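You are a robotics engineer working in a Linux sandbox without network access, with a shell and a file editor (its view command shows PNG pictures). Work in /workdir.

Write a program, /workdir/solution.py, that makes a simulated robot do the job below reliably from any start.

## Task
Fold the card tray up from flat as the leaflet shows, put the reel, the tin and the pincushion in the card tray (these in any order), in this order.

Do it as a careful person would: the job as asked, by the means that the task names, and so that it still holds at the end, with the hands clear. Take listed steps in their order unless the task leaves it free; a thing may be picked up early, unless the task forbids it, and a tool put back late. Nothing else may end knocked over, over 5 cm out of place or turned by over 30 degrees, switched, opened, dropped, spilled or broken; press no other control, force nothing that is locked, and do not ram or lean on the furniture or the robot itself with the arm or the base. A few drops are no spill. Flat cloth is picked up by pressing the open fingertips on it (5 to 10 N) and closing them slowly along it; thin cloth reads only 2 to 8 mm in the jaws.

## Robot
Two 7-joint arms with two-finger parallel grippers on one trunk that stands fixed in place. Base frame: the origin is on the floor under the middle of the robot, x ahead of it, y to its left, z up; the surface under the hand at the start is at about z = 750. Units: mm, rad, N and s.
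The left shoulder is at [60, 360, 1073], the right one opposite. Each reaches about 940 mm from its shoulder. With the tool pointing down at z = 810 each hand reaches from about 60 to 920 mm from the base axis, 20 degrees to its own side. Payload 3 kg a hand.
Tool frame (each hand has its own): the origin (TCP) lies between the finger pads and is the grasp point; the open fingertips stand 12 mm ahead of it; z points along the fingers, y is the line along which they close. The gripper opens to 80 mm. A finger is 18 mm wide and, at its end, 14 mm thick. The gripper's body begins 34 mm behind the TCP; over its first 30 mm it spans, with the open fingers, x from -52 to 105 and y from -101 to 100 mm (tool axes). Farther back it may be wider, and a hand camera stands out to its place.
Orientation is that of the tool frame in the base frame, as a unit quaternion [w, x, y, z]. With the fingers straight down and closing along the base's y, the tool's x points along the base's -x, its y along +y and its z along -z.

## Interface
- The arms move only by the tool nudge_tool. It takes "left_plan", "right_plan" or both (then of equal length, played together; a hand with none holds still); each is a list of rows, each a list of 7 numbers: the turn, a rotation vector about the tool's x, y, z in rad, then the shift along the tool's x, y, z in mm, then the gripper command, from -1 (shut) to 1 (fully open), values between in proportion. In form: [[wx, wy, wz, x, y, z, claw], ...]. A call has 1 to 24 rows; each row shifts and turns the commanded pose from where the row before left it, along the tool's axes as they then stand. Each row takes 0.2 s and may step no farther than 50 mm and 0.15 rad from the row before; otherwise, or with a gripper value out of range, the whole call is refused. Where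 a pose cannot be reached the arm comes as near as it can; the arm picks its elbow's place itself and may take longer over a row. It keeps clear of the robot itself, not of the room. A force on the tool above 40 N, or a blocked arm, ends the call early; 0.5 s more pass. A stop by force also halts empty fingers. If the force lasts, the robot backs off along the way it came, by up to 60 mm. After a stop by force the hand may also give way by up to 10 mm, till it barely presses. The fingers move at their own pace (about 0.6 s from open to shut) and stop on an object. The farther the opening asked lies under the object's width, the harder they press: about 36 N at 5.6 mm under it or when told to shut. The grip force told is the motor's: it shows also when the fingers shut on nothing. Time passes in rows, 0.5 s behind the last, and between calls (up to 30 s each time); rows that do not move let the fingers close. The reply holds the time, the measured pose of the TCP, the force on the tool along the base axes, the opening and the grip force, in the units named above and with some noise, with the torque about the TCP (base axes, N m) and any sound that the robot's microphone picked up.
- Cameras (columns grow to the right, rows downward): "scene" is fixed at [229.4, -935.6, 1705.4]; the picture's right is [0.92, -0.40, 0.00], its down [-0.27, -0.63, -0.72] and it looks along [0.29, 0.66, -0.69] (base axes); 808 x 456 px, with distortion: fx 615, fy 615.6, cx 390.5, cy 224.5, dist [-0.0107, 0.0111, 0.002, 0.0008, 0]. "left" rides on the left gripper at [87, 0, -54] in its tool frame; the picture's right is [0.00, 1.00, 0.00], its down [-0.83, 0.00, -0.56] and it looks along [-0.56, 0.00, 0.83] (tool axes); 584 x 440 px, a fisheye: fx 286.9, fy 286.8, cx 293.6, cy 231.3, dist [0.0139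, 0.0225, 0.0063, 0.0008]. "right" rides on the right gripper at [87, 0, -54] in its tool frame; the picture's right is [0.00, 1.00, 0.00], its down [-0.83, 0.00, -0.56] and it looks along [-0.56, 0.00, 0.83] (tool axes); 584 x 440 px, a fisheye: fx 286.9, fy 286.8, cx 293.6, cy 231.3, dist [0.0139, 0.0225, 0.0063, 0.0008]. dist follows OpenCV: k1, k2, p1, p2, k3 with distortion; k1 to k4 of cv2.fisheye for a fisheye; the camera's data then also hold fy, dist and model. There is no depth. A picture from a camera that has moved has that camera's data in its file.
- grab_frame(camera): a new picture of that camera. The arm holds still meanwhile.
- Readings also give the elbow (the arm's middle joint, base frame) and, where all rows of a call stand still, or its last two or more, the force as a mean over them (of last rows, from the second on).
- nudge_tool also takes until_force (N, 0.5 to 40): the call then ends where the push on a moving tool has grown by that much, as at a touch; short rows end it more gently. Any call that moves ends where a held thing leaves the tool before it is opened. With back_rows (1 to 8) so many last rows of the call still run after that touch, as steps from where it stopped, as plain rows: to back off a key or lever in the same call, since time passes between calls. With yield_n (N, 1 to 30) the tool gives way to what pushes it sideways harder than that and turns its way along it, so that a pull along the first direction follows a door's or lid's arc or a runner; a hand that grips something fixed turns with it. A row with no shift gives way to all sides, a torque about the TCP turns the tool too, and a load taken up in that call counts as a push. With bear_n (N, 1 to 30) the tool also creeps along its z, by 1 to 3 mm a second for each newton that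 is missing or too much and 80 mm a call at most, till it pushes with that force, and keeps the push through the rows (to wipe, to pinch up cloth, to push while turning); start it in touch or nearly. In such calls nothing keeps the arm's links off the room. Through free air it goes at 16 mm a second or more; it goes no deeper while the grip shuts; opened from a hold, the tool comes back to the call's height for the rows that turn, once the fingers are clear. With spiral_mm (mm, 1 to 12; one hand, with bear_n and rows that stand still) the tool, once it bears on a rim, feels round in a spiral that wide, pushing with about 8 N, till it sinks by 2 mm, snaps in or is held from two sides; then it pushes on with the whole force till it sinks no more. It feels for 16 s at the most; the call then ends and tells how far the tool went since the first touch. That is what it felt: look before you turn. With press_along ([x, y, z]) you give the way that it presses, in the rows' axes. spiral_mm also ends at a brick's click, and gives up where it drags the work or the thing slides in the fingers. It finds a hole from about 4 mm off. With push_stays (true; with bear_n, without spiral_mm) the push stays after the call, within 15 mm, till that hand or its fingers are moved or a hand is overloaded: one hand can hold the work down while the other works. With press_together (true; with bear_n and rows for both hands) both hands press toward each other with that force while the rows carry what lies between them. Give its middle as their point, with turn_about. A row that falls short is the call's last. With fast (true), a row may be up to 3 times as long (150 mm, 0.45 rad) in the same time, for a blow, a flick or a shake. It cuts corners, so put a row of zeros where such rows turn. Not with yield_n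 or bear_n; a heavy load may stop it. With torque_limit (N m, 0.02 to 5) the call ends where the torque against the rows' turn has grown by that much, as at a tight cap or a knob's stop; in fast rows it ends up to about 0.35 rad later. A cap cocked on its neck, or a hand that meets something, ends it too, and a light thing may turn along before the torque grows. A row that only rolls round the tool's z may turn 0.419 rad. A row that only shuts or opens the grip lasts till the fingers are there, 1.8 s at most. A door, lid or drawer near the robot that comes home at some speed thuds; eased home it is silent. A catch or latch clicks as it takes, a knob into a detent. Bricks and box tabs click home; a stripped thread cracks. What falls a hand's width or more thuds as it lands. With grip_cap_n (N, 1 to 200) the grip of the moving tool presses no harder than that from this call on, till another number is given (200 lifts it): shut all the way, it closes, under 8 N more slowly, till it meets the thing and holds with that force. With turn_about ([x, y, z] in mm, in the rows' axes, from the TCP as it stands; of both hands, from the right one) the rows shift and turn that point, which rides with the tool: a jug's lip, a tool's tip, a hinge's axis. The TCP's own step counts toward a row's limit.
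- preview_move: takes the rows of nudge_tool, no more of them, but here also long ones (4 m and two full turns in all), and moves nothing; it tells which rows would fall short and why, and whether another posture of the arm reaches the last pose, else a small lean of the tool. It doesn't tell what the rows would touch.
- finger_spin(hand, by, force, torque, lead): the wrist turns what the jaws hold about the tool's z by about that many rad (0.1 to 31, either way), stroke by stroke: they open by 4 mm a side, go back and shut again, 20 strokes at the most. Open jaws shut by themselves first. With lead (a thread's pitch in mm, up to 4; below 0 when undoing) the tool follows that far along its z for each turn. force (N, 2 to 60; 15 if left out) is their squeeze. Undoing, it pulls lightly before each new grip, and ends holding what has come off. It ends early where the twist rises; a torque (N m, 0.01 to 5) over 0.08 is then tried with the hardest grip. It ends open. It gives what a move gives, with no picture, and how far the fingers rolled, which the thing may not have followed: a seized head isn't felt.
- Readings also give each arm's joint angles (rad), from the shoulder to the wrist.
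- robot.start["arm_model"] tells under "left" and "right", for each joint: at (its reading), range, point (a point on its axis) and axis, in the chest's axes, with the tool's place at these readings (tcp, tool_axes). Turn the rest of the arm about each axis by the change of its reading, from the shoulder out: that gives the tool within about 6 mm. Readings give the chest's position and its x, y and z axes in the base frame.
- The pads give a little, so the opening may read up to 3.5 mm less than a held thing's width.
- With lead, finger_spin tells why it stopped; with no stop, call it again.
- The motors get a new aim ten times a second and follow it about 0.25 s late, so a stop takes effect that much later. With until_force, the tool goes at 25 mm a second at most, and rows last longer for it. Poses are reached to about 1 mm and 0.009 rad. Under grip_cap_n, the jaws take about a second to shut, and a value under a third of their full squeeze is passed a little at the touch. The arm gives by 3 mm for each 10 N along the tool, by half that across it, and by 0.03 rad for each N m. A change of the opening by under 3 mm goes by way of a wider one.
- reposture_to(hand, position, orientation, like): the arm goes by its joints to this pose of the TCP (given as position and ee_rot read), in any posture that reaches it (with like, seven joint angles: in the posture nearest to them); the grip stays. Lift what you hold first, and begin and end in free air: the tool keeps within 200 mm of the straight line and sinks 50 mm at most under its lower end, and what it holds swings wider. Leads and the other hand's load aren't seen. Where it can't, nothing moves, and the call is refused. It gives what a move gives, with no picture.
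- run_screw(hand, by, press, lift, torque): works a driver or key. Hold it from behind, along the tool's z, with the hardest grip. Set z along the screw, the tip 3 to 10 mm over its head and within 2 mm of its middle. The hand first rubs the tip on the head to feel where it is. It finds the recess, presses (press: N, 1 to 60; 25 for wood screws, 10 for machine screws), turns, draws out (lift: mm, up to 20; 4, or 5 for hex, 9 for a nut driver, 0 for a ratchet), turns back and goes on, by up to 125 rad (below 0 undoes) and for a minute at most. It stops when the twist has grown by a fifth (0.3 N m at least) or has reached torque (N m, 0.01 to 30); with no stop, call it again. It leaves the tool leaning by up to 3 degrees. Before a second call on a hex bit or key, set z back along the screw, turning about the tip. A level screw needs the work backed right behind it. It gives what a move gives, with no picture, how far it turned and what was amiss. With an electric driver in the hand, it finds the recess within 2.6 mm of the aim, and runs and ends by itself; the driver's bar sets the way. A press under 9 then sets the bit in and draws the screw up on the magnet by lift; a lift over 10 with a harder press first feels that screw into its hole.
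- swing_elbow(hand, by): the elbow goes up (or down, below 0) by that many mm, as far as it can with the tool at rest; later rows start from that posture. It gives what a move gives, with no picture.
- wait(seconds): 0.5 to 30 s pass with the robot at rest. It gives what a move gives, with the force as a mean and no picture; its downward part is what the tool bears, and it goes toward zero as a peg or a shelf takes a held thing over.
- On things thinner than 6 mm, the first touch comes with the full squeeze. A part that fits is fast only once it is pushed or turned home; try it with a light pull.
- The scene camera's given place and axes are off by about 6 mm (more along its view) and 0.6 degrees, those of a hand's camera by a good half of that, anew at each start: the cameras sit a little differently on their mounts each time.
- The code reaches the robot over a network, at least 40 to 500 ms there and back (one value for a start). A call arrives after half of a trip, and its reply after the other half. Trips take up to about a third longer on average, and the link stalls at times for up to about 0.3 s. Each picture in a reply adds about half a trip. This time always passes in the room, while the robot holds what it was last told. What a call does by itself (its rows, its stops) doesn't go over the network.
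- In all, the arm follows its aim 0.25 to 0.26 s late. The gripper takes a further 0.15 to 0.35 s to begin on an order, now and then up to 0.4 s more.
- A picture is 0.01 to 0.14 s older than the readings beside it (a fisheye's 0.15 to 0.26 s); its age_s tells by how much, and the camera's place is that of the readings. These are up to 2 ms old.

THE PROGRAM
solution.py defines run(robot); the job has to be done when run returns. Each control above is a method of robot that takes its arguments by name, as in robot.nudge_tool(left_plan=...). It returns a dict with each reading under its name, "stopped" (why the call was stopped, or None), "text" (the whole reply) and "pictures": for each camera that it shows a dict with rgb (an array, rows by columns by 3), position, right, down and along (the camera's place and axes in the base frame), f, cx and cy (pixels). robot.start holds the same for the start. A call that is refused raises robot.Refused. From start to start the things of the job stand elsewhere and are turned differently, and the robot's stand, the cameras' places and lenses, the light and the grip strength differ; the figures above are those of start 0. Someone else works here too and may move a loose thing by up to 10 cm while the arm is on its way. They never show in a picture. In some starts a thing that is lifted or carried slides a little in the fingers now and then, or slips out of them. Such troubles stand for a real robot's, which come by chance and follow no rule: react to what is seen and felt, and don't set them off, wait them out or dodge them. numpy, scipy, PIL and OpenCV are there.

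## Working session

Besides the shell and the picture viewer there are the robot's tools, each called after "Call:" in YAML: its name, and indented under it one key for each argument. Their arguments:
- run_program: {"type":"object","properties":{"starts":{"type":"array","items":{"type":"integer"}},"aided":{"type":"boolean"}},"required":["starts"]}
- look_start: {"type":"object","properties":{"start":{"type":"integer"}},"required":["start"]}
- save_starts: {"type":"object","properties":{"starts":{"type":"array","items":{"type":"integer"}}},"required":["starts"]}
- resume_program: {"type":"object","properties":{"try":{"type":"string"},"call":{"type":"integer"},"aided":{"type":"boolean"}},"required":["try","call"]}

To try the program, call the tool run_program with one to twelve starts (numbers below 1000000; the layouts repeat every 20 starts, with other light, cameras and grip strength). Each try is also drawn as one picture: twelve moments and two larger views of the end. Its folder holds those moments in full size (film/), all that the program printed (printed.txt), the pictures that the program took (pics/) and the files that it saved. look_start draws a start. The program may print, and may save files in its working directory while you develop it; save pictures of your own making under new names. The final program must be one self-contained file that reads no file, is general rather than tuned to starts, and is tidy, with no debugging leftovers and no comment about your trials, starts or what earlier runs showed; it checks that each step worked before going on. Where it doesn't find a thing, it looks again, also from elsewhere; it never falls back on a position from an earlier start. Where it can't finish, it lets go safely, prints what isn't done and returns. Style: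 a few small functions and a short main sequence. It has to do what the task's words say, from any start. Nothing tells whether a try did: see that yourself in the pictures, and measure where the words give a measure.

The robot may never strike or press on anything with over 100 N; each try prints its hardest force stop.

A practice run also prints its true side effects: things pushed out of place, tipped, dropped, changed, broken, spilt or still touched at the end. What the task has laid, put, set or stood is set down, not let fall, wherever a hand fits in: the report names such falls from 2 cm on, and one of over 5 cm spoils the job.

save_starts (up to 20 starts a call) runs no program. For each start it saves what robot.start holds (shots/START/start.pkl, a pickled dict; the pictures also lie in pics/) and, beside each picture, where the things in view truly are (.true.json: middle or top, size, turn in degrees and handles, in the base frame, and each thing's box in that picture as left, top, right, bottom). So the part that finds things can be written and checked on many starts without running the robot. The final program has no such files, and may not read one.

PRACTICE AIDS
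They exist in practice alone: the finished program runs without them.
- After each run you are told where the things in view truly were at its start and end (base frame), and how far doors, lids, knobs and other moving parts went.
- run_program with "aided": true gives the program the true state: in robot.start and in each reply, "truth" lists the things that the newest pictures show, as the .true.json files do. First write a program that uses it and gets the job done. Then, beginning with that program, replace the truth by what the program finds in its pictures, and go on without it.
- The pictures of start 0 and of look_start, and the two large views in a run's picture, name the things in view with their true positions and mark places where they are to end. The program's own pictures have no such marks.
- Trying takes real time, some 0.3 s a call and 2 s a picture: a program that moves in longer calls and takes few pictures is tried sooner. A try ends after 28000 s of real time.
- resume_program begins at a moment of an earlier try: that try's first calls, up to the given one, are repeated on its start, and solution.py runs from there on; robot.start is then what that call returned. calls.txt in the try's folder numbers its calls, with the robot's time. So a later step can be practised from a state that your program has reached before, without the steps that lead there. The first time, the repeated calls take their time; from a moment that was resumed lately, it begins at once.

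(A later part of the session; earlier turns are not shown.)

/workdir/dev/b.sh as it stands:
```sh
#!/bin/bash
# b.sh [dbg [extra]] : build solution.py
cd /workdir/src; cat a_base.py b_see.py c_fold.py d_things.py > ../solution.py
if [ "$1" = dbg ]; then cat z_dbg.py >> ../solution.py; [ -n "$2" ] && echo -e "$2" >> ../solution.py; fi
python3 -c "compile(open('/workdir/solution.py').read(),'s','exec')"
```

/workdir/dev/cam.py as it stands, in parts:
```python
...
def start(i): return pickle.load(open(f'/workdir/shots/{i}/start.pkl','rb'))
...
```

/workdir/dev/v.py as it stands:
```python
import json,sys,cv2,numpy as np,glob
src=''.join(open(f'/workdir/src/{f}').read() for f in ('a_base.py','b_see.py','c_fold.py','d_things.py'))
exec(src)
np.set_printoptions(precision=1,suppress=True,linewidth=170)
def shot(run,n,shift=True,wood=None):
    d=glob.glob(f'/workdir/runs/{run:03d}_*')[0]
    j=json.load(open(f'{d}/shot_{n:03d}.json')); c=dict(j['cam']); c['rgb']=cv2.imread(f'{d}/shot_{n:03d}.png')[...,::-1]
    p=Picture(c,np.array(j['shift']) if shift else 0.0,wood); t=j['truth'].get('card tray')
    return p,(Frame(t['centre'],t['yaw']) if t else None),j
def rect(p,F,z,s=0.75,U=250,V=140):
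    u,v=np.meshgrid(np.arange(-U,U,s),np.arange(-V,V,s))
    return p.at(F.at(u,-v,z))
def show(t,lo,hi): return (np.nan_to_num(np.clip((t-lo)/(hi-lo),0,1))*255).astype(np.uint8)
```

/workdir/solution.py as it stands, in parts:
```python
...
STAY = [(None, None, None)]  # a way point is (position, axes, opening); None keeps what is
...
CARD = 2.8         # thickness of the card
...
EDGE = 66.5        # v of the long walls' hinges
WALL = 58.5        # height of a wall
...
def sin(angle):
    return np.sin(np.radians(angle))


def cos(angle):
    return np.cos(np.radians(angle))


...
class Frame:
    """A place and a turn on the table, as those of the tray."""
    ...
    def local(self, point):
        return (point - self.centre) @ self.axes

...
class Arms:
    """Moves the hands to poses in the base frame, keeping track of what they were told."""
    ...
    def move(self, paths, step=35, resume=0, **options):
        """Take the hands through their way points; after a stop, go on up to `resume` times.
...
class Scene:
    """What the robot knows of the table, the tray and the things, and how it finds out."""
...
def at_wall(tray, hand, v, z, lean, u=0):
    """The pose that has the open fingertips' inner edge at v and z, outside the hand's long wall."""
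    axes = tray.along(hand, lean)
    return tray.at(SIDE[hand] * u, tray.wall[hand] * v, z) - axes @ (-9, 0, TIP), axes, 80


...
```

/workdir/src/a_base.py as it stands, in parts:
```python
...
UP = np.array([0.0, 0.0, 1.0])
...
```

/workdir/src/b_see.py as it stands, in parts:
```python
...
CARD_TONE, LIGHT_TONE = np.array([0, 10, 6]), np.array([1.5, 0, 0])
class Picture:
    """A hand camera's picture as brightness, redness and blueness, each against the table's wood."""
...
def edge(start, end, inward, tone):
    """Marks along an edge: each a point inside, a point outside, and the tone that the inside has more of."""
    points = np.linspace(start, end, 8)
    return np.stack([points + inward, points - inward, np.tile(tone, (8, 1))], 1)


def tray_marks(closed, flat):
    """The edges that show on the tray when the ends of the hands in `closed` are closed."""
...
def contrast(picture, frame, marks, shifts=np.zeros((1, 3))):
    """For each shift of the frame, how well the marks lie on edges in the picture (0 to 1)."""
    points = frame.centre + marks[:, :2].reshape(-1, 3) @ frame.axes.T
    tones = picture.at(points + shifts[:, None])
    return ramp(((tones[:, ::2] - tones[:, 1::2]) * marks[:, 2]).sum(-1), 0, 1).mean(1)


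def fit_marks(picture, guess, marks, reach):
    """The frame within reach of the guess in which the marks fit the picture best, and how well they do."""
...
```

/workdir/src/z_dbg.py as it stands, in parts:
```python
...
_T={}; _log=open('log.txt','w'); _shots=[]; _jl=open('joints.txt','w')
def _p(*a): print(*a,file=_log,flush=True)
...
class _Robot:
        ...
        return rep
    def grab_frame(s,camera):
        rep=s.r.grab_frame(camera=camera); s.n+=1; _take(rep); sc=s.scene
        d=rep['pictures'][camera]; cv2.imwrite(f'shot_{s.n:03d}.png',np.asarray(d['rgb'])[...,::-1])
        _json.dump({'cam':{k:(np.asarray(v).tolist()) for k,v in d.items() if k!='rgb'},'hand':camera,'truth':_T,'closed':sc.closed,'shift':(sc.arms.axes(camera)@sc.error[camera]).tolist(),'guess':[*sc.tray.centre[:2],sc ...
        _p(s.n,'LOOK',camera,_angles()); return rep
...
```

```bash
cd /workdir; tail -12 runs/046_start19/log.txt | cut -c1-420; tail -4 runs/046_start19/joints.txt; echo; awk '/===== bend_wall/{f=1} /===== fold_ears/{if(f&&n++>0)exit} f' runs/046_start15/log.txt | grep -v -E "SHOWS|grab|travel" | cut -c1-200 | head -48
```

```text
61 touch_table<slide_blank {'until_force': 2} l* p[182.3  91.5  12.6] F[ 0.3 -0.2 -0.5] w0.0 e608 | r p[-184.1   89.3   18.2] F[ 0.3  0.1 -0.1] w0.1 e584 
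62 touch_table<slide_blank {'until_force': 2} l p[182.2  91.6  12.7] F[0.3 0.1 0.2] w0.0 e608 | r* p[-183.8   89.6   12.5] F[-1.  -0.9 -0.3] w0.1 e578 
63 clamp<slide_blank {'bear_n': 8.0} l p[182.1  91.5  12.6] F[-0.5 -0.1 -0.4] w0.0 e608 | r* p[-170.9   88.8   12.8] F[-0.7  0.4  0.4] w0.1 e581 
64 clamp<slide_blank {'bear_n': 8.0} l p[184.2  91.9  12.6] F[ 5.3 -0.8  1.4] w0.0 e608 | r* p[-167.4   88.8   12.8] F[-6.1  0.4  0.1] w0.1 e580 
65 slide_blank<fold_tray {'bear_n': 9, 'press_together': True} l* p[184.3  93.   17.8] F[8.2 0.6 0.4] w0.0 e614 | r* p[-166.6   89.1   18.6] F[-7.8  0.4  0.2] w0.1 e584 
66 slide_blank<fold_tray {'bear_n': 15, 'press_together': True} l* p[184.2  93.3  17.3] F[14.2  0.9  0.5] w0.0 e614 | r* p[-166.5   88.7   18.7] F[-14.2   0.6   1.3] w0.1 e583 
67 slide_blank<fold_tray {'bear_n': 15, 'press_together': True} l* p[175.7  92.7  17.2] F[13.8  0.1  0.3] w0.0 e614 | r* p[-174.7   87.7   18.9] F[-14.3   1.    1.1] w0.1 e583 
68 slide_blank<fold_tray  l* p[185.3  92.7  81.4] F[-0.6 -0.2 -0.1] w0.0 e537 | r* p[-186.2   87.    87.5] F[ 0.  -0.3 -0.8] w0.1 e621 ['left hand out of reach, approached as far as the arm can: row 5 (row 5: joint 1 at its end (1 is at the shoulder); short by 7.0 mm and 0.0 rad)']
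   TROUBLE a pose is out of reach
69 let_go<let_go_safely {'grip_cap_n': 200} l* p[185.2  92.5  81.3] F[0.3 0.  0.6] w0.0 e537 | r* p[-186.    86.8   87.3] F[0.4 0.1 0.8] w0.1 e621 
70 rise<let_go  l* p[184.7  91.2  82.4] F[-0.7  0.1 -0.7] w0.0 e537 | r* p[-186.    87.1  112.6] F[ 0.1 -0.2 -0.1] w0.1 e630 ['left hand out of reach, approached as far as the arm can: row 1 (row 1: joint 1 at its end (1 is at the shoulder); short by 28.0 mm and 0.0 rad)']
   TROUBLE a pose is out of reach
67 slide_blank 0.976 0.211 -0.023 2.964 0.18 0.016 -0.188 0.297 0.389 0.129 2.543 -0.436 0.223 -1.333 142.5 240.6 1364.4 243.8 -294.1 1333.2
68 slide_blank 2.861 0.81 -1.55 2.934 1.36 0.845 -0.934 0.143 0.18 0.295 2.588 -0.241 0.386 -1.524 -138.7 216.3 1287.2 189.7 -313.3 1370.8
69 let_go 2.859 0.81 -1.55 2.934 1.36 0.845 -0.934 0.145 0.18 0.293 2.588 -0.243 0.386 -1.524 -138.7 216.3 1287.2 192.3 -315.7 1370.8
70 rise 2.859 0.831 -1.552 2.934 1.365 0.864 -0.939 0.127 0.101 0.326 2.595 -0.164 0.45 -1.583 -140.5 215.2 1287.2 166.5 -320.6 1379.5

===== bend_wall ['right', False] t 138.5 {'reel': array([ 588., -284.]), 'tin': array([ 524.4, -205.8]), 'pincushion': array([729.2, 371.3])}
84 LOOK right BW=17 FW=26
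   FIT 15 [598.7  31.1] 124.5 0.58  err [-0.   1.5] 0.5
86 come_to_walls<bend_wall  l* p[  -1.6 -142.3   83.1] F[ 0.3 -0.8  0.3] w79.9 e492 | r* p[  2.2 140.8  83.2] F[ 0.1 -0.3  1.1] w79.8 e591 
87 lower<bend_wall {'until_force': 8} l* p[  -0.9 -142.7   16.9] F[ 0.4 -0.   1. ] w79.9 e456 | r* p[  0.3 140.7  17.4] F[-0.2  0.2 -0.5] w79.8 e556 
88 bend_wall<fold_tray  l* p[  -1.6 -128.9   17.4] F[-0.1 -0.9 -0.1] w79.9 e458 | r* p[  1.1 129.8  17.5] F[ 0.1  0.7 -0.2] w79.8 e549 
89 bend_wall<fold_tray  l* p[  -0.8 -131.8   18.6] F[-0.8 -5.9  3.1] w79.9 e458 | r* p[ 0.2 92.  58.7] F[0.7 5.7 1.6] w79.8 e556 
90 bend_wall<fold_tray  l* p[  -1.  -132.4   18.7] F[-0.1 -7.8  2.3] w79.9 e458 | r* p[-0.  59.7 43.3] F[1.2 8.5 1.6] w79.8 e536 
91 bend_wall<fold_tray  l* p[  -1.  -132.4   18.8] F[-0.6 -7.4  2.8] w79.9 e458 | r* p[-0.1 55.5 38.9] F[0.2 8.  1.9] w79.8 e531 
92 bend_wall<fold_tray  l* p[  -1.1 -131.8   18.6] F[ 0.4 -6.2  4.4] w79.9 e458 | r* p[-0.1 50.9 35.2] F[-0.6  5.9  1.8] w79.8 e528 
93 bend_wall<fold_tray  l* p[  -1.1 -131.8   18.7] F[-0.7 -7.3  3.1] w79.9 e458 | r* p[-0.1 49.2 33.3] F[-0.3  7.6  3.3] w79.8 e524 
94 bend_wall<fold_tray  l* p[  -0.4 -141.6   17.5] F[ 0.5  0.2 -0.1] w79.9 e455 | r* p[ -0.2 120.5  45.5] F[1.2 0.5 0.6] w79.8 e567 
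95 bend_wall<fold_tray  l* p[  58.  -143.8  138.7] F[-0.4 -1.4 -0.3] w79.9 e553 | r* p[-58.8 144.2 136.6] F[-0.1 -0.7  0. ] w79.8 e611 
===== bend_wall ['left', True] t 172.3 {'reel': array([ 588., -284.]), 'tin': array([ 524.4, -205.8]), 'pincushion': array([729.2, 371.3])}
98 LOOK right BW=75 FW=26 LBE=-1 RBE=-1
   FIT 15 [602.6  33.9] 124.5 0.57  err [-0.1  1.8] 0.5
100 come_to_walls<bend_wall  l* p[  -0.2 -140.7   82.2] F[0.2 0.3 0.3] w79.9 e492 | r* p[ -1.  117.   81.8] F[-0.1 -0.8  0.4] w79.8 e577 
101 lower<bend_wall {'until_force': 8} l* p[  -0.9 -143.    17.8] F[ 0.2 -0.3 -0.5] w79.9 e454 | r* p[  0.8 120.7  31.7] F[0.1 0.4 0. ] w79.8 e557 
102 bend_wall<fold_tray  l* p[  -0.1 -132.1   18.6] F[ 0.4 -4.2 -0.4] w79.9 e458 | r* p[ 0.7 78.  25.9] F[-0.7  2.  -0.9] w79.8 e533 
103 bend_wall<fold_tray  l* p[ -1.2 -94.9  59.5] F[ 0.6 -4.3  1.8] w79.9 e496 | r* p[ 0.6 79.2 25.5] F[-0.2  4.9 -2.2] w79.8 e532 
104 bend_wall<fold_tray  l* p[  0.8 -69.3  47. ] F[ -1.  -17.9   2.5] w79.9 e469 | r* p[ 1.4 83.1 24.3] F[ 0.6 16.7 -0.5] w79.8 e535 
105 bend_wall<fold_tray  l* p[  1.2 -67.9  42.4] F[ -1.3 -21.4   2.4] w79.9 e467 | r* p[ 1.5 84.2 24. ] F[ 1.2 21.9 -0.1] w79.8 e535 
106 bend_wall<fold_tray  l* p[  1.3 -63.5  38.4] F[  0.1 -19.8   2.1] w79.9 e464 | r* p[ 1.8 84.4 24.4] F[ 1.4 21.1  1.6] w79.8 e537 
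107 bend_wall<fold_tray  l* p[  0.9 -58.7  33.7] F[ -0.5 -17.9   0.1] w79.9 e465 | r* p[ 1.4 82.6 25.3] F[ 0.7 17.   1.9] w79.8 e534 
108 bend_wall<fold_tray  l* p[  -0.7 -122.3   45. ] F[-0.3  0.6 -0.6] w79.9 e459 | r* p[ -0.5 120.   31.8] F[-0.7  0.8  0.8] w79.8 e555 
109 bend_wall<fold_tray  l* p[  60.5 -143.3  138.7] F[ 0.2 -0.4 -0.1] w79.9 e554 | r* p[-61.1 143.1 139.3] F[-0.  -0.2 -0.9] w79.8 e610 
===== fold_ears ['right'] t 205.2 {'reel': array([ 588., -284.]), 'tin': array([ 524.4, -205.8]), 'pincushion': array([729.2, 371.3])}
112 LOOK right BW=81 FW=54 LBE=-1 RBE=-1
   FIT 15 [587.4  22.7] 124.6 0.59  err [0.1 0.7] -0.4
114 hold_wall<fold_ears  l* p[ 78.5 -74.2  84.4] F[0.3 0.1 0.4] w60.0 e563 | r p[-161.9    0.1  136.6] F[-0.8 -0.1  0.2] w0.0 e522 
115 lower<hold_wall {'until_force': 8} l* p[ 77.3 -68.1  32.5] F[-0.2  0.3 -0.2] w60.0 e538 | r p[-160.9   -0.   136.5] F[ 0.5 -0.2  0.4] w0.0 e522 
116 hold_wall<fold_ears  l* p[ 76.2 -68.2  36.1] F[-0.1  1.4  7. ] w2.5 e539 | r p[-161.     0.1  136.6] F[-0.2 -0.7  0.1] w0.0 e522 
117 keep_down<hold_wall {'bear_n': 14, 'push_stays': True} l* p[ 76.3 -68.4  36. ] F[ 1.9  2.2 12.3] w2.5 e539 | r p[-160.9    0.3  136.7] F[-0.2  0.8 -0.7] w0.0 e522 
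118 fold_ears<fold_tray  l p[ 76.2 -68.6  36. ] F[ 2.7  1.8 13.8] w2.7 e539 | r* p[-149.6  -94.7   92.9] F[-0.3 -0.1  0.1] w0.0 e416 
119 lower<fold_ears {'until_force': 8} l p[ 76.  -68.7  35.9] F[ 2.6  2.  15.5] w2.7 e539 | r* p[-150.7  -95.6   41.9] F[-0.4 -0.2 -0.2] w0.0 e387 
120 fold_ears<fold_tray  l p[ 75.9 -68.9  35.5] F[ 2.8  1.4 15.4] w2.7 e539 | r* p[-79.8 -30.   43.1] F[0.1 1.5 1.3] w0.0 e464 
121 fold_ears<fold_tray  l p[ 75.9 -68.9  35.4] F[ 2.9  1.9 15.5] w2.6 e539 | r* p[-77.3 -32.   42.7] F[0.4 0.1 1. ] w0.0 e459 
122 fold_ears<fold_tray  l p[ 75.8 -68.9  35.4] F[ 2.   2.7 12.6] w2.5 e539 | r* p[-145.2  -40.8   92.1] F[-0.3 -0.6 -0.1] w0.0 e472 
123 fold_ears<fold_tray  l p[ 75.8 -68.9  35.3] F[ 0.8  1.3 12. ] w2.5 e539 | r* p[-147.3  109.    91.8] F[0.  0.  0.2] w0.0 e563 
124 lower<fold_ears {'until_force': 8} l p[ 75.8 -69.   35.3] F[ 2.   0.4 12.4] w2.5 e539 | r* p[-148.7  107.6   43.2] F[-0.1  0.4 -0.1] w0.0 e538 
125 fold_ears<fold_tray  l p[ 77.3 -69.9  35.1] F[ 3.6 -2.  15.4] w2.5 e539 | r* p[-82.2  33.6  43. ] F[ 0.1 -0.9  0.8] w0.0 e504 
126 fold_ears<fold_tray  l p[ 77.2 -69.8  35.1] F[ 2.9 -2.3 16.3] w2.5 e539 | r* p[-76.3  38.1  43.3] F[-0.5  0.2  0.2] w0.0 e506 
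127 fold_ears<fold_tray  l p[ 77.  -69.8  35. ] F[ 2.1 -1.5 12.8] w2.5 e539 | r* p[-143.3   46.    92.8] F[-0.3  0.1  0.1] w0.0 e530 
128 let_go<fold_ears {'grip_cap_n': 200} l* p[ 77.7 -67.7  28.7] F[-0.6  0.  -0.7] w22.6 e535 | r* p[-143.3   46.    92.9] F[-0.2 -0.5 -0.3] w0.0 e530 
129 rise<let_go  l* p[ 77.7 -67.8 139.3] F[ 0.  -0.1  0. ] w22.6 e589 | r* p[-144.5   47.   140.5] F[-0.3  0.1 -0.8] w0.0 e555 
132 LOOK right BW=75 FW=54 LBE=82 LFE=80 LWT=1 RBE=-1
   FIT 15 [575.9  15.5] 128.5 0.56  err [0.3 1.1] 0.5
   EARS [[0.8799999952316284, 0.8299999833106995], [0.17000000178813934, 0.10999999940395355]]
```

```bash
cd /workdir && for s in 9 16; do echo; echo S$s; awk '/===== bend_wall/{f=1} /===== fold_ears/{if(f&&n++>0)exit} f' runs/046_start$s/log.txt | grep -E "bend_wall|LOOK|FIT|TROUB" | cut -c1-180 | head -44; done
```

```text
S9
===== bend_wall ['left', False] t 170.0 {'reel': array([ 690., -339.]), 'tin': array([ 556.5, -316.7]), 'pincushion': array([567.3, 347.7])}
102 LOOK left BW=25 FW=18
   FIT 15 [598.   10.2] 56.1 0.67  err [0.2 0.1] 0.1
104 come_to_walls<bend_wall  l* p[ -0.4 142.9  83.6] F[-0.2  1.   0.6] w79.7 e600 | r* p[   0.1 -140.4   83.5] F[-0.9 -0.3  0.3] w79.9 e479 
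105 lower<bend_wall {'until_force': 8} l* p[ -0.5 142.8  17.2] F[-0.5 -0.5 -0.3] w79.7 e567 | r* p[  -0.7 -141.5   16.6] F[-0.6 -0.4  0. ] w79.9 e443 
106 bend_wall<fold_tray  l* p[ -0.7 131.   17.4] F[-0.1  0.5 -0.3] w79.7 e560 | r* p[  -0.1 -128.5   16.3] F[ 0.   0.1 -0.1] w79.9 e442 
107 bend_wall<fold_tray  l* p[ 0.3 93.  59. ] F[-0.5  0.6 -0.1] w79.7 e570 | r* p[  -0.1 -128.5   16.4] F[ 0.1 -0.3  1.3] w79.9 e442 
108 bend_wall<fold_tray  l* p[ 0.3 59.8 43.5] F[-0.1 -0.2 -0.7] w79.7 e545 | r* p[  -0.1 -128.5   16.4] F[ 0.2 -0.3 -0.4] w79.9 e442 
109 bend_wall<fold_tray  l* p[-0.1 56.2 39.9] F[ 0.3 -0.6  0.6] w79.7 e541 | r* p[  -0.1 -128.5   16.4] F[-0.3  0.4  0.5] w79.9 e442 
110 bend_wall<fold_tray  l* p[ 0.1 51.7 35.4] F[ 0.1 -0.4  1. ] w79.7 e537 | r* p[  -0.1 -128.5   16.4] F[-0.9  1.   0. ] w79.9 e442 
111 bend_wall<fold_tray  l* p[ 0.4 48.9 31.6] F[ 0.8 -0.5 -0.1] w79.7 e533 | r* p[  -0.  -128.6   16.4] F[-0.4  0.4  0.4] w79.9 e442 
   TROUBLE the long wall is not felt
116 LOOK left BW=25 FW=17
   FIT 15 [597.   10.6] 56.4 0.66  err [0.5 0.4] 0.4
118 come_to_walls<bend_wall  l* p[  1.  144.4  85.1] F[ 1.1 -0.4  0.1] w79.7 e604 | r* p[  -0.5 -140.7   84.4] F[-0.1 -0.1  0.4] w79.9 e480 
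119 lower<bend_wall {'until_force': 8} l* p[ -1.5 140.7  15.3] F[-0.2  0.3  0.5] w79.7 e562 | r* p[  -0.7 -141.9   18.6] F[0.4 0.1 0.1] w79.9 e443 
120 bend_wall<fold_tray  l* p[ -1.1 129.9  14.4] F[-0.2  2.6  0.1] w79.7 e560 | r* p[   0.5 -129.    17.7] F[-0.  -2.7  0.4] w79.9 e442 
121 bend_wall<fold_tray  l* p[-0.8 92.3 57.2] F[-0.3  5.2  1.9] w79.7 e570 | r* p[  -0.4 -130.8   19.6] F[ 0.7 -6.5  2.1] w79.9 e444 
122 bend_wall<fold_tray  l* p[-0.6 58.8 41.4] F[-0.6  5.1  1. ] w79.7 e547 | r* p[  -0.4 -130.3   19.3] F[-0.5 -7.   1.8] w79.9 e444 
123 bend_wall<fold_tray  l* p[-0.9 54.1 38.3] F[-0.7  4.2  1.8] w79.7 e539 | r* p[  -0.4 -130.3   19.3] F[ 0.6 -6.1  1.6] w79.9 e444 
124 bend_wall<fold_tray  l* p[-0.9 50.9 35.2] F[-1.   4.4  5. ] w79.7 e535 | r* p[  -0.4 -130.3   19.3] F[ 0.9 -5.3  1.7] w79.9 e444 
125 bend_wall<fold_tray  l* p[-0.4 47.5 33.5] F[-1.4  8.6  8.7] w79.6 e532 | r* p[  -0.4 -130.6   19.8] F[ 0.1 -6.1  2.7] w79.9 e444 
126 bend_wall<fold_tray  l* p[  0.5 120.3  43.6] F[-0.9 -0.3 -0.8] w79.7 e571 | r* p[  -0.2 -140.7   17.9] F[ 0.8  0.1 -0.5] w79.9 e447 
127 bend_wall<fold_tray  l* p[ 58.9 142.7 136.2] F[-0.7 -0.8  1.3] w79.7 e623 | r* p[ -61.2 -143.3  139.5] F[-0.2 -0.2 -0.3] w79.9 e545 
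===== bend_wall ['right', True] t 233.1 {'reel': array([ 690., -339.]), 'tin': array([ 556.2, -316.4]), 'pincushion': array([567.3, 347.7])}
130 LOOK left BW=25 FW=76
   FIT 15 [601.5   7.8] 56.4 0.67  err [ 0.1 -0.5] 0.4
132 come_to_walls<bend_wall  l* p[ -1.6 116.8  81.9] F[ 0.3 -0.3  0.6] w79.7 e589 | r* p[  -0.9 -141.4   85.2] F[-0.7  0.2  0.9] w79.9 e479 
133 lower<bend_wall {'until_force': 8} l* p[ -0.6 119.2  29.1] F[ 0.4 -0.   0.5] w79.7 e562 | r* p[   0.5 -141.6   15.9] F[ 0.7  0.1 -0.9] w79.9 e440 
134 bend_wall<fold_tray  l* p[-0.7 77.4 25. ] F[ 0.4  3.7 -1.1] w79.7 e543 | r* p[   0.  -132.    16.6] F[ 0.2 -3.1  0. ] w79.9 e444 
135 bend_wall<fold_tray  l* p[-0.8 77.9 24.1] F[ 0.5  4.  -1.7] w79.7 e543 | r* p[  0.8 -94.   58.4] F[-0.5 -3.8  1.4] w79.9 e486 
136 bend_wall<fold_tray  l* p[-1.  80.1 24. ] F[-0.2  9.7 -0.4] w79.7 e542 | r* p[  0.1 -63.6  43.6] F[-1.5 -9.6  1.4] w79.9 e450 
137 bend_wall<fold_tray  l* p[-1.  80.1 24.1] F[-0.8 10.1  0.5] w79.7 e542 | r* p[  0.2 -60.6  39.4] F[  0.  -10.5   1.4] w79.9 e447 
138 bend_wall<fold_tray  l* p[-1.1 79.2 24.8] F[-0.3 10.5  1. ] w79.7 e542 | r* p[ -0.3 -57.1  35.1] F[  0.7 -11.5   0.6] w79.9 e447 
139 bend_wall<fold_tray  l* p[-1.1 77.9 25.6] F[0.4 6.  1.6] w79.7 e542 | r* p[  0.5 -51.   30.7] F[ 0.9 -5.7  1.2] w79.9 e449 
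140 bend_wall<fold_tray  l* p[ -1.1 119.7  28.7] F[-0.4 -0.4  0.2] w79.7 e563 | r* p[   0.5 -121.6   44. ] F[-0.8 -0.2 -0.6] w79.9 e438 
141 bend_wall<fold_tray  l* p[ 59.8 141.5 136.2] F[-1.2  0.3  0.2] w79.7 e618 | r* p[ -59.7 -142.7  136.8] F[ 0.4 -0.1 -0.2] w79.9 e542 
144 LOOK left BW=69 FW=76
   FIT 15 [594.1  13.3] 56.6 0.7  err [ 0.8 -0.8] -0.4
164 LOOK left BW=69 FW=72 LBE=86 LFE=79
   FIT 15 [589.1  16.1] 54.2 0.64  err [ 0.8 -0.8] 0.2

S16
===== bend_wall ['left', False] t 122.2 {'reel': array([ 636., -364.]), 'tin': array([ 742.8, -335.2]), 'pincushion': array([845. , 265.1])}
67 LOOK left BW=18 FW=26
   FIT 15 [621.8   9.1] 52.2 0.68  err [0.1 1.6] 0.2
69 come_to_walls<bend_wall  l* p[  0.1 141.4  81.2] F[ 0.6 -0.3  0.1] w80.0 e594 | r* p[  -0.5 -140.8   81.9] F[ 0.1 -0.  -0.2] w79.4 e469 
70 lower<bend_wall {'until_force': 8} l* p[ -0.9 141.7  15.4] F[-0.1  0.1 -0.2] w80.0 e556 | r* p[   0.3 -141.1   17.3] F[ 0.2  0.1 -0.1] w79.4 e434 
71 bend_wall<fold_tray  l* p[ -0.5 130.2  15.6] F[0.4 0.7 0.4] w80.0 e553 | r* p[  -0.6 -128.5   17. ] F[ 0.  -0.2  0.5] w79.4 e430 
72 bend_wall<fold_tray  l* p[-0.  93.  59.1] F[1.4 5.2 3.2] w80.0 e563 | r* p[  -0.9 -131.5   19. ] F[-0.  -5.8  2.3] w79.5 e430 
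73 bend_wall<fold_tray  l* p[-0.5 59.4 42. ] F[1.6 6.1 1.1] w79.9 e536 | r* p[  -0.9 -131.2   18.6] F[-0.2 -6.1  2.4] w79.5 e430 
74 bend_wall<fold_tray  l* p[-0.4 55.7 38.3] F[0.1 6.4 0.5] w79.9 e531 | r* p[  -0.9 -131.    18.7] F[-0.8 -5.   2.2] w79.5 e430 
75 bend_wall<fold_tray  l* p[-0.4 51.9 34. ] F[-0.3  6.6  0.7] w79.9 e527 | r* p[  -0.9 -131.    18.6] F[-0.2 -5.5  2.4] w79.5 e430 
76 bend_wall<fold_tray  l* p[-0.7 48.9 32.3] F[0.9 9.3 6.5] w79.9 e526 | r* p[  -0.9 -131.4   19.2] F[-0.7 -6.9  2.9] w79.4 e430 
77 bend_wall<fold_tray  l* p[ -1.5 121.2  43.5] F[-0.2  0.2  0.2] w80.0 e566 | r* p[  -0.3 -141.5   17. ] F[ 0.2 -0.6 -0.5] w79.4 e428 
78 bend_wall<fold_tray  l* p[ 59.4 143.3 137. ] F[-0.7  0.2  0.5] w80.0 e610 | r* p[ -58.4 -141.6  138.1] F[ 0.4  0.2 -0.3] w79.4 e534 
===== bend_wall ['right', True] t 157.2 {'reel': array([ 636., -364.]), 'tin': array([ 742.8, -335.2]), 'pincushion': array([845. , 265.1])}
81 LOOK left BW=76 FW=26 LBE=-1 RBE=-1
   FIT 15 [624.2   7.2] 52.2 0.68  err [-0.2  2.1] 0.2
83 come_to_walls<bend_wall  l* p[  1.4 117.3  82.5] F[-0.7 -0.1  0.5] w80.0 e581 | r* p[  -1.2 -143.1   81.1] F[ 0.3  0.1 -0.5] w79.4 e465 
84 lower<bend_wall {'until_force': 8} l* p[  1.  119.8  30.1] F[-0.3  0.1 -0.1] w80.0 e557 | r* p[  -1.9 -144.1   17.1] F[-0.4  0.1  0.5] w79.4 e430 
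85 bend_wall<fold_tray  l* p[ 0.5 78.  25. ] F[-0.1  3.9 -0.6] w80.0 e537 | r* p[  -0.6 -131.2   17.3] F[ 0.9 -3.3  0. ] w79.4 e434 
86 bend_wall<fold_tray  l* p[ 1.4 78.3 24.2] F[-0.2  4.4 -0.4] w80.0 e536 | r* p[  0.5 -93.9  57.5] F[-0.  -5.2  1.3] w79.5 e473 
87 bend_wall<fold_tray  l* p[ 0.8 83.3 23. ] F[-0.4 17.9  1.5] w80.0 e535 | r* p[ -1.6 -70.1  46. ] F[ -0.5 -19.1   2.6] w79.4 e440 
88 bend_wall<fold_tray  l* p[ 0.6 84.4 22.8] F[-0.1 22.3  1.9] w80.0 e536 | r* p[ -2.  -68.4  41.6] F[  0.  -24.3   2.9] w79.4 e438 
89 bend_wall<fold_tray  l* p[ 0.6 82.2 24.2] F[-0.2 16.6  2.5] w80.0 e536 | r* p[ -1.8 -61.1  35.8] F[ -0.2 -17.6   0.9] w79.4 e439 
90 bend_wall<fold_tray  l* p[ 0.7 82.3 24.3] F[-0.7 17.4  2.1] w80.0 e536 | r* p[ -1.3 -58.1  32. ] F[ -0.7 -18.3   1.5] w79.4 e436 
91 bend_wall<fold_tray  l* p[  0.4 120.7  29.6] F[-0.1  0.1  1.1] w80.0 e561 | r* p[  -1.4 -120.9   43.8] F[-0.2 -1.  -0.5] w79.4 e428 
92 bend_wall<fold_tray  l* p[ 59.6 142.3 137.3] F[-0.2  0.1 -0.4] w80.0 e607 | r* p[ -61.2 -144.1  136.5] F[0.5 1.  0.5] w79.4 e534 
95 LOOK left BW=81 FW=61
   FIT 15 [611.1  17.6] 52.2 0.65  err [-0.1  1.1] 0.2
115 LOOK left BW=74 FW=61 RBE=81 RFE=81
   FIT 15 [603.1  23.2] 49.2 0.63  err [-0.3  2.3] 0.2
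```

```bash
cd /workdir && cat > dev/x2.py <<'E'
def _run0(robot):
    scene=Scene(Arms(robot)); arms=scene.arms; tray=scene.tray=Frame((624.2,7.2),52.2); hand,other='right','left'
    def on_wall(angle):
        lean, below = np.interp(angle, (72, 120), (0, 25)), np.interp(angle, (45, 75, 135), (8, 12, 20))
        slope = max(angle, 90 - lean)
        v = EDGE + WALL * cos(angle) + CARD / 2 * sin(angle) - below * cos(slope)
        z = CARD / 2 * (1 - cos(angle)) + WALL * sin(angle) - below * sin(slope)
        return at_wall(tray, hand, v, max(z, 3), lean)
    def see():
        robot.grab_frame('scene'); t=_T['card tray']; _p('    TRAY',tray.local(np.array(t['centre'])),t['yaw'],t['tilt'],t.get('foot_top_z'))
    stop=[(110, 20, 10), (82, 18, 20), (74, 18, 20), (65, 18, 20)]
    arms.move({hand: [at_wall(tray, hand, 121, 4, 0)], other: [at_wall(tray, other, *p) for p in stop[1:]]}, step=10); see()
    for angles in ((25, 32, 38, 45, 55, 65, 75), (85, 95),(105,115), (125,), (133,), (141,), (148,)):
        arms.move({hand: [on_wall(a) for a in angles] + STAY * 2, other: STAY}, step=5); see()
E
sed -i "s/    def grab_frame(s,camera):/    def grab_frame(s,camera):/; s/(sc.arms.axes(camera)@sc.error\[camera\]).tolist()/(sc.arms.axes(camera)@sc.error[camera]).tolist() if camera in HANDS else 0/" src/z_dbg.py; dev/b.sh dbg; cat dev/x2.py >> solution.py
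```

```text
(no output)
```

Call:
resume_program:
  try: "046_start16"
  call: 84
  aided: true

```text
start 16: the program ran to its end; ended at 192 s after 16 calls; force stops 0; side effects: kit tray front is still touched; kit tray back is still touched; picture: runs/047_start16/film.png
truly, at the start (base frame, mm): card tray middle [733.0, -23.0, 751.0], turned 97.0 degrees; reel middle [639.0, -372.0, 774.0], turned 175.0 degrees; card tray inside top [729.0, -24.0, 753.0], turned 97.0 degrees; tin middle [745.0, -346.0, 764.0], turned -84.0 degrees; pincushion middle [851.0, 274.0, 767.0], turned 144.0 degrees; card tray right back ear middle [623.0, 99.0, 751.0], turned to 0.0 degrees (shut 90.0, open 0.0); card tray right inner wall middle [709.0, 177.0, 751.0], turned to 0.0 degrees (shut 90.0, open 0.0); card tray right wall top middle [712.0, 145.0, 751.0], turned to 0.0 degrees (shut 90.0, open 0.0); card tray right outer wall middle [716.0, 113.0, 751.0], turned to 0.0 degrees (shut 90.0, open 0.0); card tray left back ear middle [656.0, -169.0, 751.0], turned to 0.0 degrees (shut 90.0, open 0.0); card tray left inner wall middle [758.0, -224.0, 751.0], turned to 0.0 degrees (shut 90.0, open 0.0); card tray left wall top middle [754.0, -192.0, 751.0], turned to 0.0 degrees (shut 90.0, open 0.0); card tray back wall middle [638.0, -35.0, 751.0], turned to 0.0 degrees (shut 90.0, open 0.0); card tray left outer wall middle [750.0, -160.0, 751.0], turned to 0.0 degrees (shut 90.0, open 0.0); card tray right front ear middle [810.0, 122.0, 751.0], turned to 0.0 degrees (shut 90.0, open 0.0)
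truly, at the end (base frame, mm): card tray middle [608.0, 20.0, 757.0], turned 52.0 degrees; reel middle [639.0, -372.0, 774.0], turned 175.0 degrees; card tray inside top [605.0, 22.0, 758.0], turned 52.0 degrees; tin middle [745.0, -346.0, 764.0], turned -84.0 degrees; pincushion middle [851.0, 274.0, 767.0], turned 144.0 degrees; card tray back wall middle [573.0, 47.0, 771.0], turned to 141.6 degrees (shut 90.0, open 0.0); card tray front wall middle [655.0, -17.0, 792.0], turned to 98.1 degrees (shut 90.0, open 0.0); card tray left back ear middle [486.0, -55.0, 774.0], turned to -10.9 degrees (shut 90.0, open 0.0); card tray left front ear middle [572.0, -123.0, 790.0], turned to 0.0 degrees (shut 90.0, open 0.0); card tray right back ear middle [652.0, 156.0, 775.0], turned to -10.9 degrees (shut 90.0, open 0.0); card tray right front ear middle [739.0, 88.0, 790.0], turned to 0.0 degrees (shut 90.0, open 0.0); card tray left outer wall middle [523.0, -88.0, 757.0], turned to 0.2 degrees (shut 90.0, open 0.0); card tray right outer wall middle [693.0, 127.0, 758.0], turned to 0.3 degrees (shut 90.0, open 0.0); card tray left wall top middle [503.0, -114.0, 757.0], turned to 0.0 degrees (shut 90.0, open 0.0); card tray right wall top middle [714.0, 153.0, 758.0], turned to -0.0 degrees (shut 90.0, open 0.0); card tray left inner wall middle [483.0, -139.0, 757.0], turned to 0.0 degrees (shut 90.0, open 0.0)
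truly, parts that move: card tray right back ear turns from 90 (shut) to 0 (open) degrees: 0 at the start, -10.9 to 6.6 on the way, -10.9 at the end; card tray right inner wall turns from 90 (shut) to 0 (open) degrees: 0 at the start, 0 to 0 on the way, 0 at the end; card tray right wall top turns from 90 (shut) to 0 (open) degrees: 0 at the start, 0 to 0 on the way, -0 at the end; card tray right outer wall turns from 90 (shut) to 0 (open) degrees: 0 at the start, 0 to 0.4 on the way, 0.3 at the end; card tray left back ear turns from 90 (shut) to 0 (open) degrees: 0 at the start, -10.9 to 5.2 on the way, -10.9 at the end; card tray left inner wall turns from 90 (shut) to 0 (open) degrees: 0 at the start, 0 to 0 on the way, 0 at the end; card tray left wall top turns from 90 (shut) to 0 (open) degrees: 0 at the start, 0 to 0.1 on the way, 0 at the end; card tray back wall turns from 90 (shut) to 0 (open) degrees: 0 at the start, 0 to 141.6 on the way, 141.6 at the end
```

```bash
cd /workdir && d=$(ls -d runs/* | tail -1); echo $d; cut -c1-170 $d/log.txt
```

```text
runs/047_start16
1 <module><_run_code  l* p[-1.1 79.  26.1] F[-0.2  2.6 -0.2] w79.9 e538 | r* p[  -0.9 -131.    17.3] F[-0.2 -2.5  0.8] w79.5 e434 
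2 LOOK scene BW=76 FW=29 LBE=-1 RBE=-1
    TRAY [ 0.8 -2.9  6. ] 52.0 3 [750.0, 761.0]
3 <module><_run_code  l* p[-0.8 79.6 24.9] F[-0.1  3.9 -0.9] w79.9 e538 | r* p[  0.2 -94.1  57.9] F[ 0.8 -3.9  1. ] w79.6 e473 
4 LOOK scene BW=86 FW=72 LBE=-1 RBE=-1
    TRAY [ 0.9 -1.5  9. ] 52.0 2 [755.0, 764.0]
5 <module><_run_code  l* p[-1.  79.7 25.4] F[ 0.   4.8 -0.8] w79.9 e538 | r* p[ -0.5 -78.1  57.6] F[ 0.9 -5.9  0.9] w79.5 e465 
6 LOOK scene BW=101 FW=65 RBE=-1
    TRAY [ 1.3  1.3 19. ] 52.0 15 [750.0, 788.0]
7 <module><_run_code  l* p[-1.  82.2 24.3] F[ 0.  10.4  0.2] w79.9 e537 | r* p[ -0.9 -70.3  50.5] F[  1.3 -11.5   2.3] w79.5 e445 
8 LOOK scene BW=134 FW=57 RBE=-1
    TRAY [ 0.5 12.1 17. ] 52.0 13 [750.0, 784.0]
9 <module><_run_code  l* p[-1.1 84.  24. ] F[-0.7 17.1  0.3] w79.9 e536 | r* p[ -1.1 -68.7  45.9] F[  0.6 -18.7   2.3] w79.5 e438 
10 LOOK scene BW=136 FW=57 LBE=-2 RBE=-2
    TRAY [ 0.9 14.9 15. ] 52.0 12 [750.0, 780.0]
11 <module><_run_code  l* p[-1.4 85.1 24. ] F[-0.9 19.1  0.9] w79.9 e536 | r* p[ -1.7 -67.1  41.5] F[  1.8 -21.    3.5] w79.5 e438 
12 LOOK scene BW=138 FW=59 LBE=-5 RBE=-5
    TRAY [ 0.4 17.  13. ] 52.0 10 [750.0, 776.0]
13 <module><_run_code  l* p[-1.3 85.8 24.4] F[-0.1 22.6  3.1] w79.9 e538 | r* p[ -2.1 -65.2  37.5] F[  0.6 -24.2   1.4] w79.5 e437 
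14 LOOK scene BW=140 FW=61 LBE=-8 RBE=-8
    TRAY [ 0.  19.2 11. ] 52.0 8 [750.0, 771.0]
15 <module><_run_code  l* p[-0.9 84.  25.9] F[-0.5 19.5  4.3] w79.9 e538 | r* p[ -2.1 -58.1  32.2] F[  0.1 -18.4   0.7] w79.5 e436 
16 LOOK scene BW=141 FW=97 LBE=-10 RBE=-10
    TRAY [ 0.2 20.6  7. ] 52.0 5 [750.0, 765.0]
```

```bash
cd /workdir && python3 - <<'E'
import sys; sys.path.insert(0,'/workdir/dev')
import cam, numpy as np
from scipy.spatial.transform import Rotation as R
m=cam.start(0)['arm_model']['left']
J=m['joints'] if 'joints' in m else m
print(m.keys())
for j in J: print({k:np.round(v,2).tolist() for k,v in j.items()} if isinstance(j,dict) else j)
print(m['tcp'])
def fk(q):
    P=[np.array(j['point'],float) for j in J]+[np.array(m['tcp'],float)]; A=[np.array(j['axis'],float) for j in J]
    for i,j in enumerate(J):
        r=R.from_rotvec(A[i]*(q[i]-j['at']))
        for k in range(i+1,len(P)): P[k]=P[i]+r.apply(P[k]-P[i])
        for k in range(i+1,len(A)): A[k]=r.apply(A[k])
    return P
for q4 in (0,0.2,0.4,0.6,2.6,2.8,2.9,2.96,J[3]['range'][1]):
    P=fk([0,0,0,q4,0,0,0]); print(q4,np.linalg.norm(P[5]-P[1]).round(),np.linalg.norm(P[7]-P[5]).round(),P[1].round())
E
python3 - <<'E'
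exec(open('/workdir/dev/v.py').read())
import os
def wall_marks(wall,a):
    up=np.array([0,wall*cos(a),sin(a)]); h=np.array([0,wall*EDGE,CARD]); U=np.array([1.,0,0])
    return np.vstack([edge(h+s*166*U+10*up,h+s*166*U+38*up,-2.5*s*U,CARD_TONE) for s in (1,-1)]+[edge(h+58.5*up-100*U,h+58.5*up+100*U,-2.5*up,CARD_TONE)])
for d in ('043_start0','046_start9','046_start15','046_start16'):
  for f in sorted(glob.glob(f'/workdir/runs/{d}/shot_*.json')):
    j=json.load(open(f)); T=j['truth']
    if j['closed'] or not j['guess'] or max(abs(t['now']) for n,t in T.items() if n.endswith('ear'))>20: continue
    W=[(round(float(Frame(j['guess'][:2],j['guess'][2]).local(np.array(t['centre']))[1])),t['now']) for n,t in T.items() if n in('card tray back wall','card tray front wall')]
    if max(w[1] for w in W)<2: continue
    c=dict(j['cam']); c['rgb']=cv2.imread(f[:-4]+'png')[...,::-1]; p=Picture(c,np.array(j['shift']))
    F,fit=fit_marks(p,Frame(T['card tray']['centre'],T['card tray']['yaw']),tray_marks([],False),15)
    dz=max((contrast(p,F,tray_marks([],False),np.array([[0,0,z]]))[0],z) for z in np.arange(-8,8,.25))[1]; p.position-=dz*UP
    print(d,f[-8:-5],'dz',dz,'true',[w[1] for w in sorted(W,reverse=True)],[max((round(float(contrast(p,F,wall_marks(w,a))[0]),2),a) for a in range(0,80)) for w in (1,-1)])
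E
```

```text
dict_keys(['at', 'range', 'point', 'axis', 'slides', 'tcp', 'tool_axes'])
at
range
point
axis
slides
tcp
tool_axes
[550.7, 152.6, -28.6]
043_start0 066 dz -1.25 true [6.8, 11.9] [(0.7, 14), (0.66, 14)]
043_start0 079 dz -1.5 true [18.2, 25.6] [(0.67, 24), (0.68, 30)]
043_start0 093 dz -1.25 true [76.0, 25.7] [(0.27, 75), (0.67, 30)]
043_start0 107 dz -1.25 true [76.0, 76.4] [(0.36, 76), (0.75, 79)]
046_start9 088 dz 0.5 true [6.4, 11.4] [(0.54, 16), (0.73, 11)]
046_start9 102 dz 0.5 true [18.0, 25.5] [(0.56, 27), (0.75, 26)]
046_start9 116 dz 0.25 true [17.9, 25.4] [(0.66, 25), (0.74, 27)]
046_start9 130 dz 0.0 true [76.5, 25.6] [(0.23, 77), (0.73, 28)]
046_start9 144 dz 0.25 true [76.9, 69.5] [(0.32, 78), (0.79, 73)]
046_start15 071 dz -0.25 true [6.0, 12.0] [(0.63, 13), (0.62, 14)]
046_start15 084 dz -0.25 true [17.0, 26.7] [(0.63, 23), (0.66, 31)]
046_start15 098 dz -0.25 true [75.2, 26.8] [(0.24, 76), (0.68, 31)]
046_start15 112 dz 0.0 true [81.8, 54.2] [(0.15, 79), (0.83, 59)]
046_start16 053 dz 2.5 true [6.3, 12.1] [(0.54, 11), (0.78, 13)]
046_start16 067 dz 2.5 true [18.0, 26.3] [(0.56, 24), (0.76, 28)]
046_start16 081 dz 2.5 true [76.2, 26.4] [(0.26, 77), (0.78, 28)]
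046_start16 095 dz 2.5 true [81.5, 61.5] [(0.15, 79), (0.81, 67)]Traceback (most recent call last):
  File "<stdin>", line 16, in <module>
KeyError: 3
```

```bash
cd /workdir && python3 - <<'E'
import sys; sys.path.insert(0,'/workdir/dev')
import cam, numpy as np
from scipy.spatial.transform import Rotation as R
m=cam.start(0)['arm_model']['left']; print(m['range'])
def fk(q):
    P=[np.array(p,float) for p in m['point']]+[np.array(m['tcp'],float)]; A=[np.array(a,float) for a in m['axis']]
    for i in range(7):
        r=R.from_rotvec(A[i]*(q[i]-m['at'][i]))
        for k in range(i+1,len(P)): P[k]=P[i]+r.apply(P[k]-P[i])
        for k in range(i+1,len(A)): A[k]=r.apply(A[k])
    return P
for q4 in (0,0.2,0.4,0.6,2.6,2.8,2.9,2.96,m['range'][3][1]):
    P=fk([0,0,0,q4,0,0,0]); print(q4,np.linalg.norm(P[5]-P[1]).round(),np.linalg.norm(P[7]-P[5]).round(),P[1].round())
E
python3 - <<'E'
exec(open('/workdir/dev/v.py').read())
def wall_marks(wall,a,L,z0,R):
    up=np.array([0,wall*cos(a),sin(a)]); h=np.array([0,wall*EDGE,z0]); U=np.array([1.,0,0])
    return np.vstack([edge(h+s*L*U+10*up,h+s*L*U+38*up,-2.5*s*U,CARD_TONE) for s in (1,-1)]+[edge(h+R*up-100*U,h+R*up+100*U,-2.5*up,CARD_TONE)])
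D=[]
for d in ('043_start0','046_start9','046_start15','046_start16','046_start19'):
  for f in sorted(glob.glob(f'/workdir/runs/{d}/shot_*.json')):
    j=json.load(open(f)); T=j['truth']
    if j['closed'] or not j['guess'] or max(abs(t['now']) for n,t in T.items() if n.endswith('ear'))>20: continue
    G=Frame(T['card tray']['centre'],T['card tray']['yaw'])
    W=[(round(float(G.local(np.array(t['centre']))[1])),t['now']) for n,t in T.items() if n in('card tray back wall','card tray front wall')]
    c=dict(j['cam']); c['rgb']=cv2.imread(f[:-4]+'png')[...,::-1]; p=Picture(c,np.array(j['shift']))
    if len(W)<2 or np.linalg.norm(G.local(p.position)[:2]-(0,87))>25: continue
    F,fit=fit_marks(p,G,tray_marks([],False),15)
    dz=max((contrast(p,F,tray_marks([],False),np.array([[0,0,z]]))[0],z) for z in np.arange(-8,8,.25))[1]; p.position-=dz*UP
    D.append((p,F,[w[1] for w in sorted(W,reverse=True)]))
print(len(D))
for L in (166,167,168,169,170):
  for R in (58.5,60):
    E=np.array([[(t,max((contrast(p,F,wall_marks(w,a,L,CARD,R))[0],a) for a in range(-6,80))[1]-t) for w,t in zip((1,-1),T)] for p,F,T in D])
    o=''
    for k in (0,1):
        for lo,hi in((0,2),(4,14),(15,30),(45,70)):
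            e=E[(E[:,k,0]>=lo)&(E[:,k,0]<hi),k,1]
            if len(e): o+=f' {k}:{lo} {e.mean():.1f}±{e.std():.1f}'
    print(L,R,o)
E
```

```text
[[-2.86234, 2.86234], [-1.72788, 1.72788], [-2.86234, 2.86234], [0.10472, 3.03687], [-2.86234, 2.86234], [-0.57596, 3.12414], [-3.64774, 2.07694]]
0 700.0 225.0 [ 60. 360.   0.]
0.2 713.0 225.0 [ 60. 360.   0.]
0.4 719.0 225.0 [ 60. 360.   0.]
0.6 718.0 225.0 [ 60. 360.   0.]
2.6 352.0 225.0 [ 60. 360.   0.]
2.8 289.0 225.0 [ 60. 360.   0.]
2.9 257.0 225.0 [ 60. 360.   0.]
2.96 238.0 225.0 [ 60. 360.   0.]
3.03687 213.0 225.0 [ 60. 360.   0.]
41
166 58.5  0:0 4.5±1.6 0:4 6.4±2.1 0:15 6.4±1.5 1:0 0.4±0.7 1:4 0.6±0.6 1:15 2.2±1.5 1:45 3.9±1.0
166 60  0:0 4.1±1.7 0:4 6.4±0.6 0:15 7.6±1.0 1:0 -1.3±0.8 1:4 -1.6±0.6 1:15 -0.1±1.8 1:45 5.6±0.8
167 58.5  0:0 1.2±1.3 0:4 2.6±0.7 0:15 3.6±1.1 1:0 -0.4±0.7 1:4 -0.6±0.7 1:15 -0.3±1.3 1:45 2.6±0.8
167 60  0:0 -0.0±1.8 0:4 2.1±1.3 0:15 4.2±1.4 1:0 -1.6±0.7 1:4 -2.4±0.6 1:15 -2.7±1.2 1:45 4.6±0.8
168 58.5  0:0 -1.6±1.2 0:4 -1.4±1.2 0:15 1.2±1.7 1:0 -0.9±0.7 1:4 -1.6±0.7 1:15 -2.2±1.3 1:45 1.3±0.3
168 60  0:0 -3.3±1.1 0:4 -0.9±1.3 0:15 2.2±1.5 1:0 -2.4±0.7 1:4 -3.6±0.7 1:15 -4.7±1.3 1:45 3.9±1.1
169 58.5  0:0 -4.3±1.1 0:4 -3.6±0.6 0:15 -2.2±1.4 1:0 -1.6±0.7 1:4 -2.4±1.0 1:15 -4.1±1.2 1:45 -0.1±1.6
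169 60  0:0 -5.6±0.6 0:4 -4.4±1.0 0:15 -1.0±1.8 1:0 -2.8±0.8 1:4 -4.3±1.0 1:15 -6.0±1.3 1:45 2.3±2.5
170 58.5  0:0 -5.8±0.5 0:4 -6.4±0.6 0:15 -5.2±1.0 1:0 -2.0±0.6 1:4 -3.6±0.7 1:15 -5.6±1.0 1:45 -3.7±3.0
170 60  0:0 -6.0±0.0 0:4 -9.4±1.7 0:15 -5.6±0.8 1:0 -3.3±0.7 1:4 -4.6±0.7 1:15 -7.4±1.1 1:45 -7.7±0.6
```

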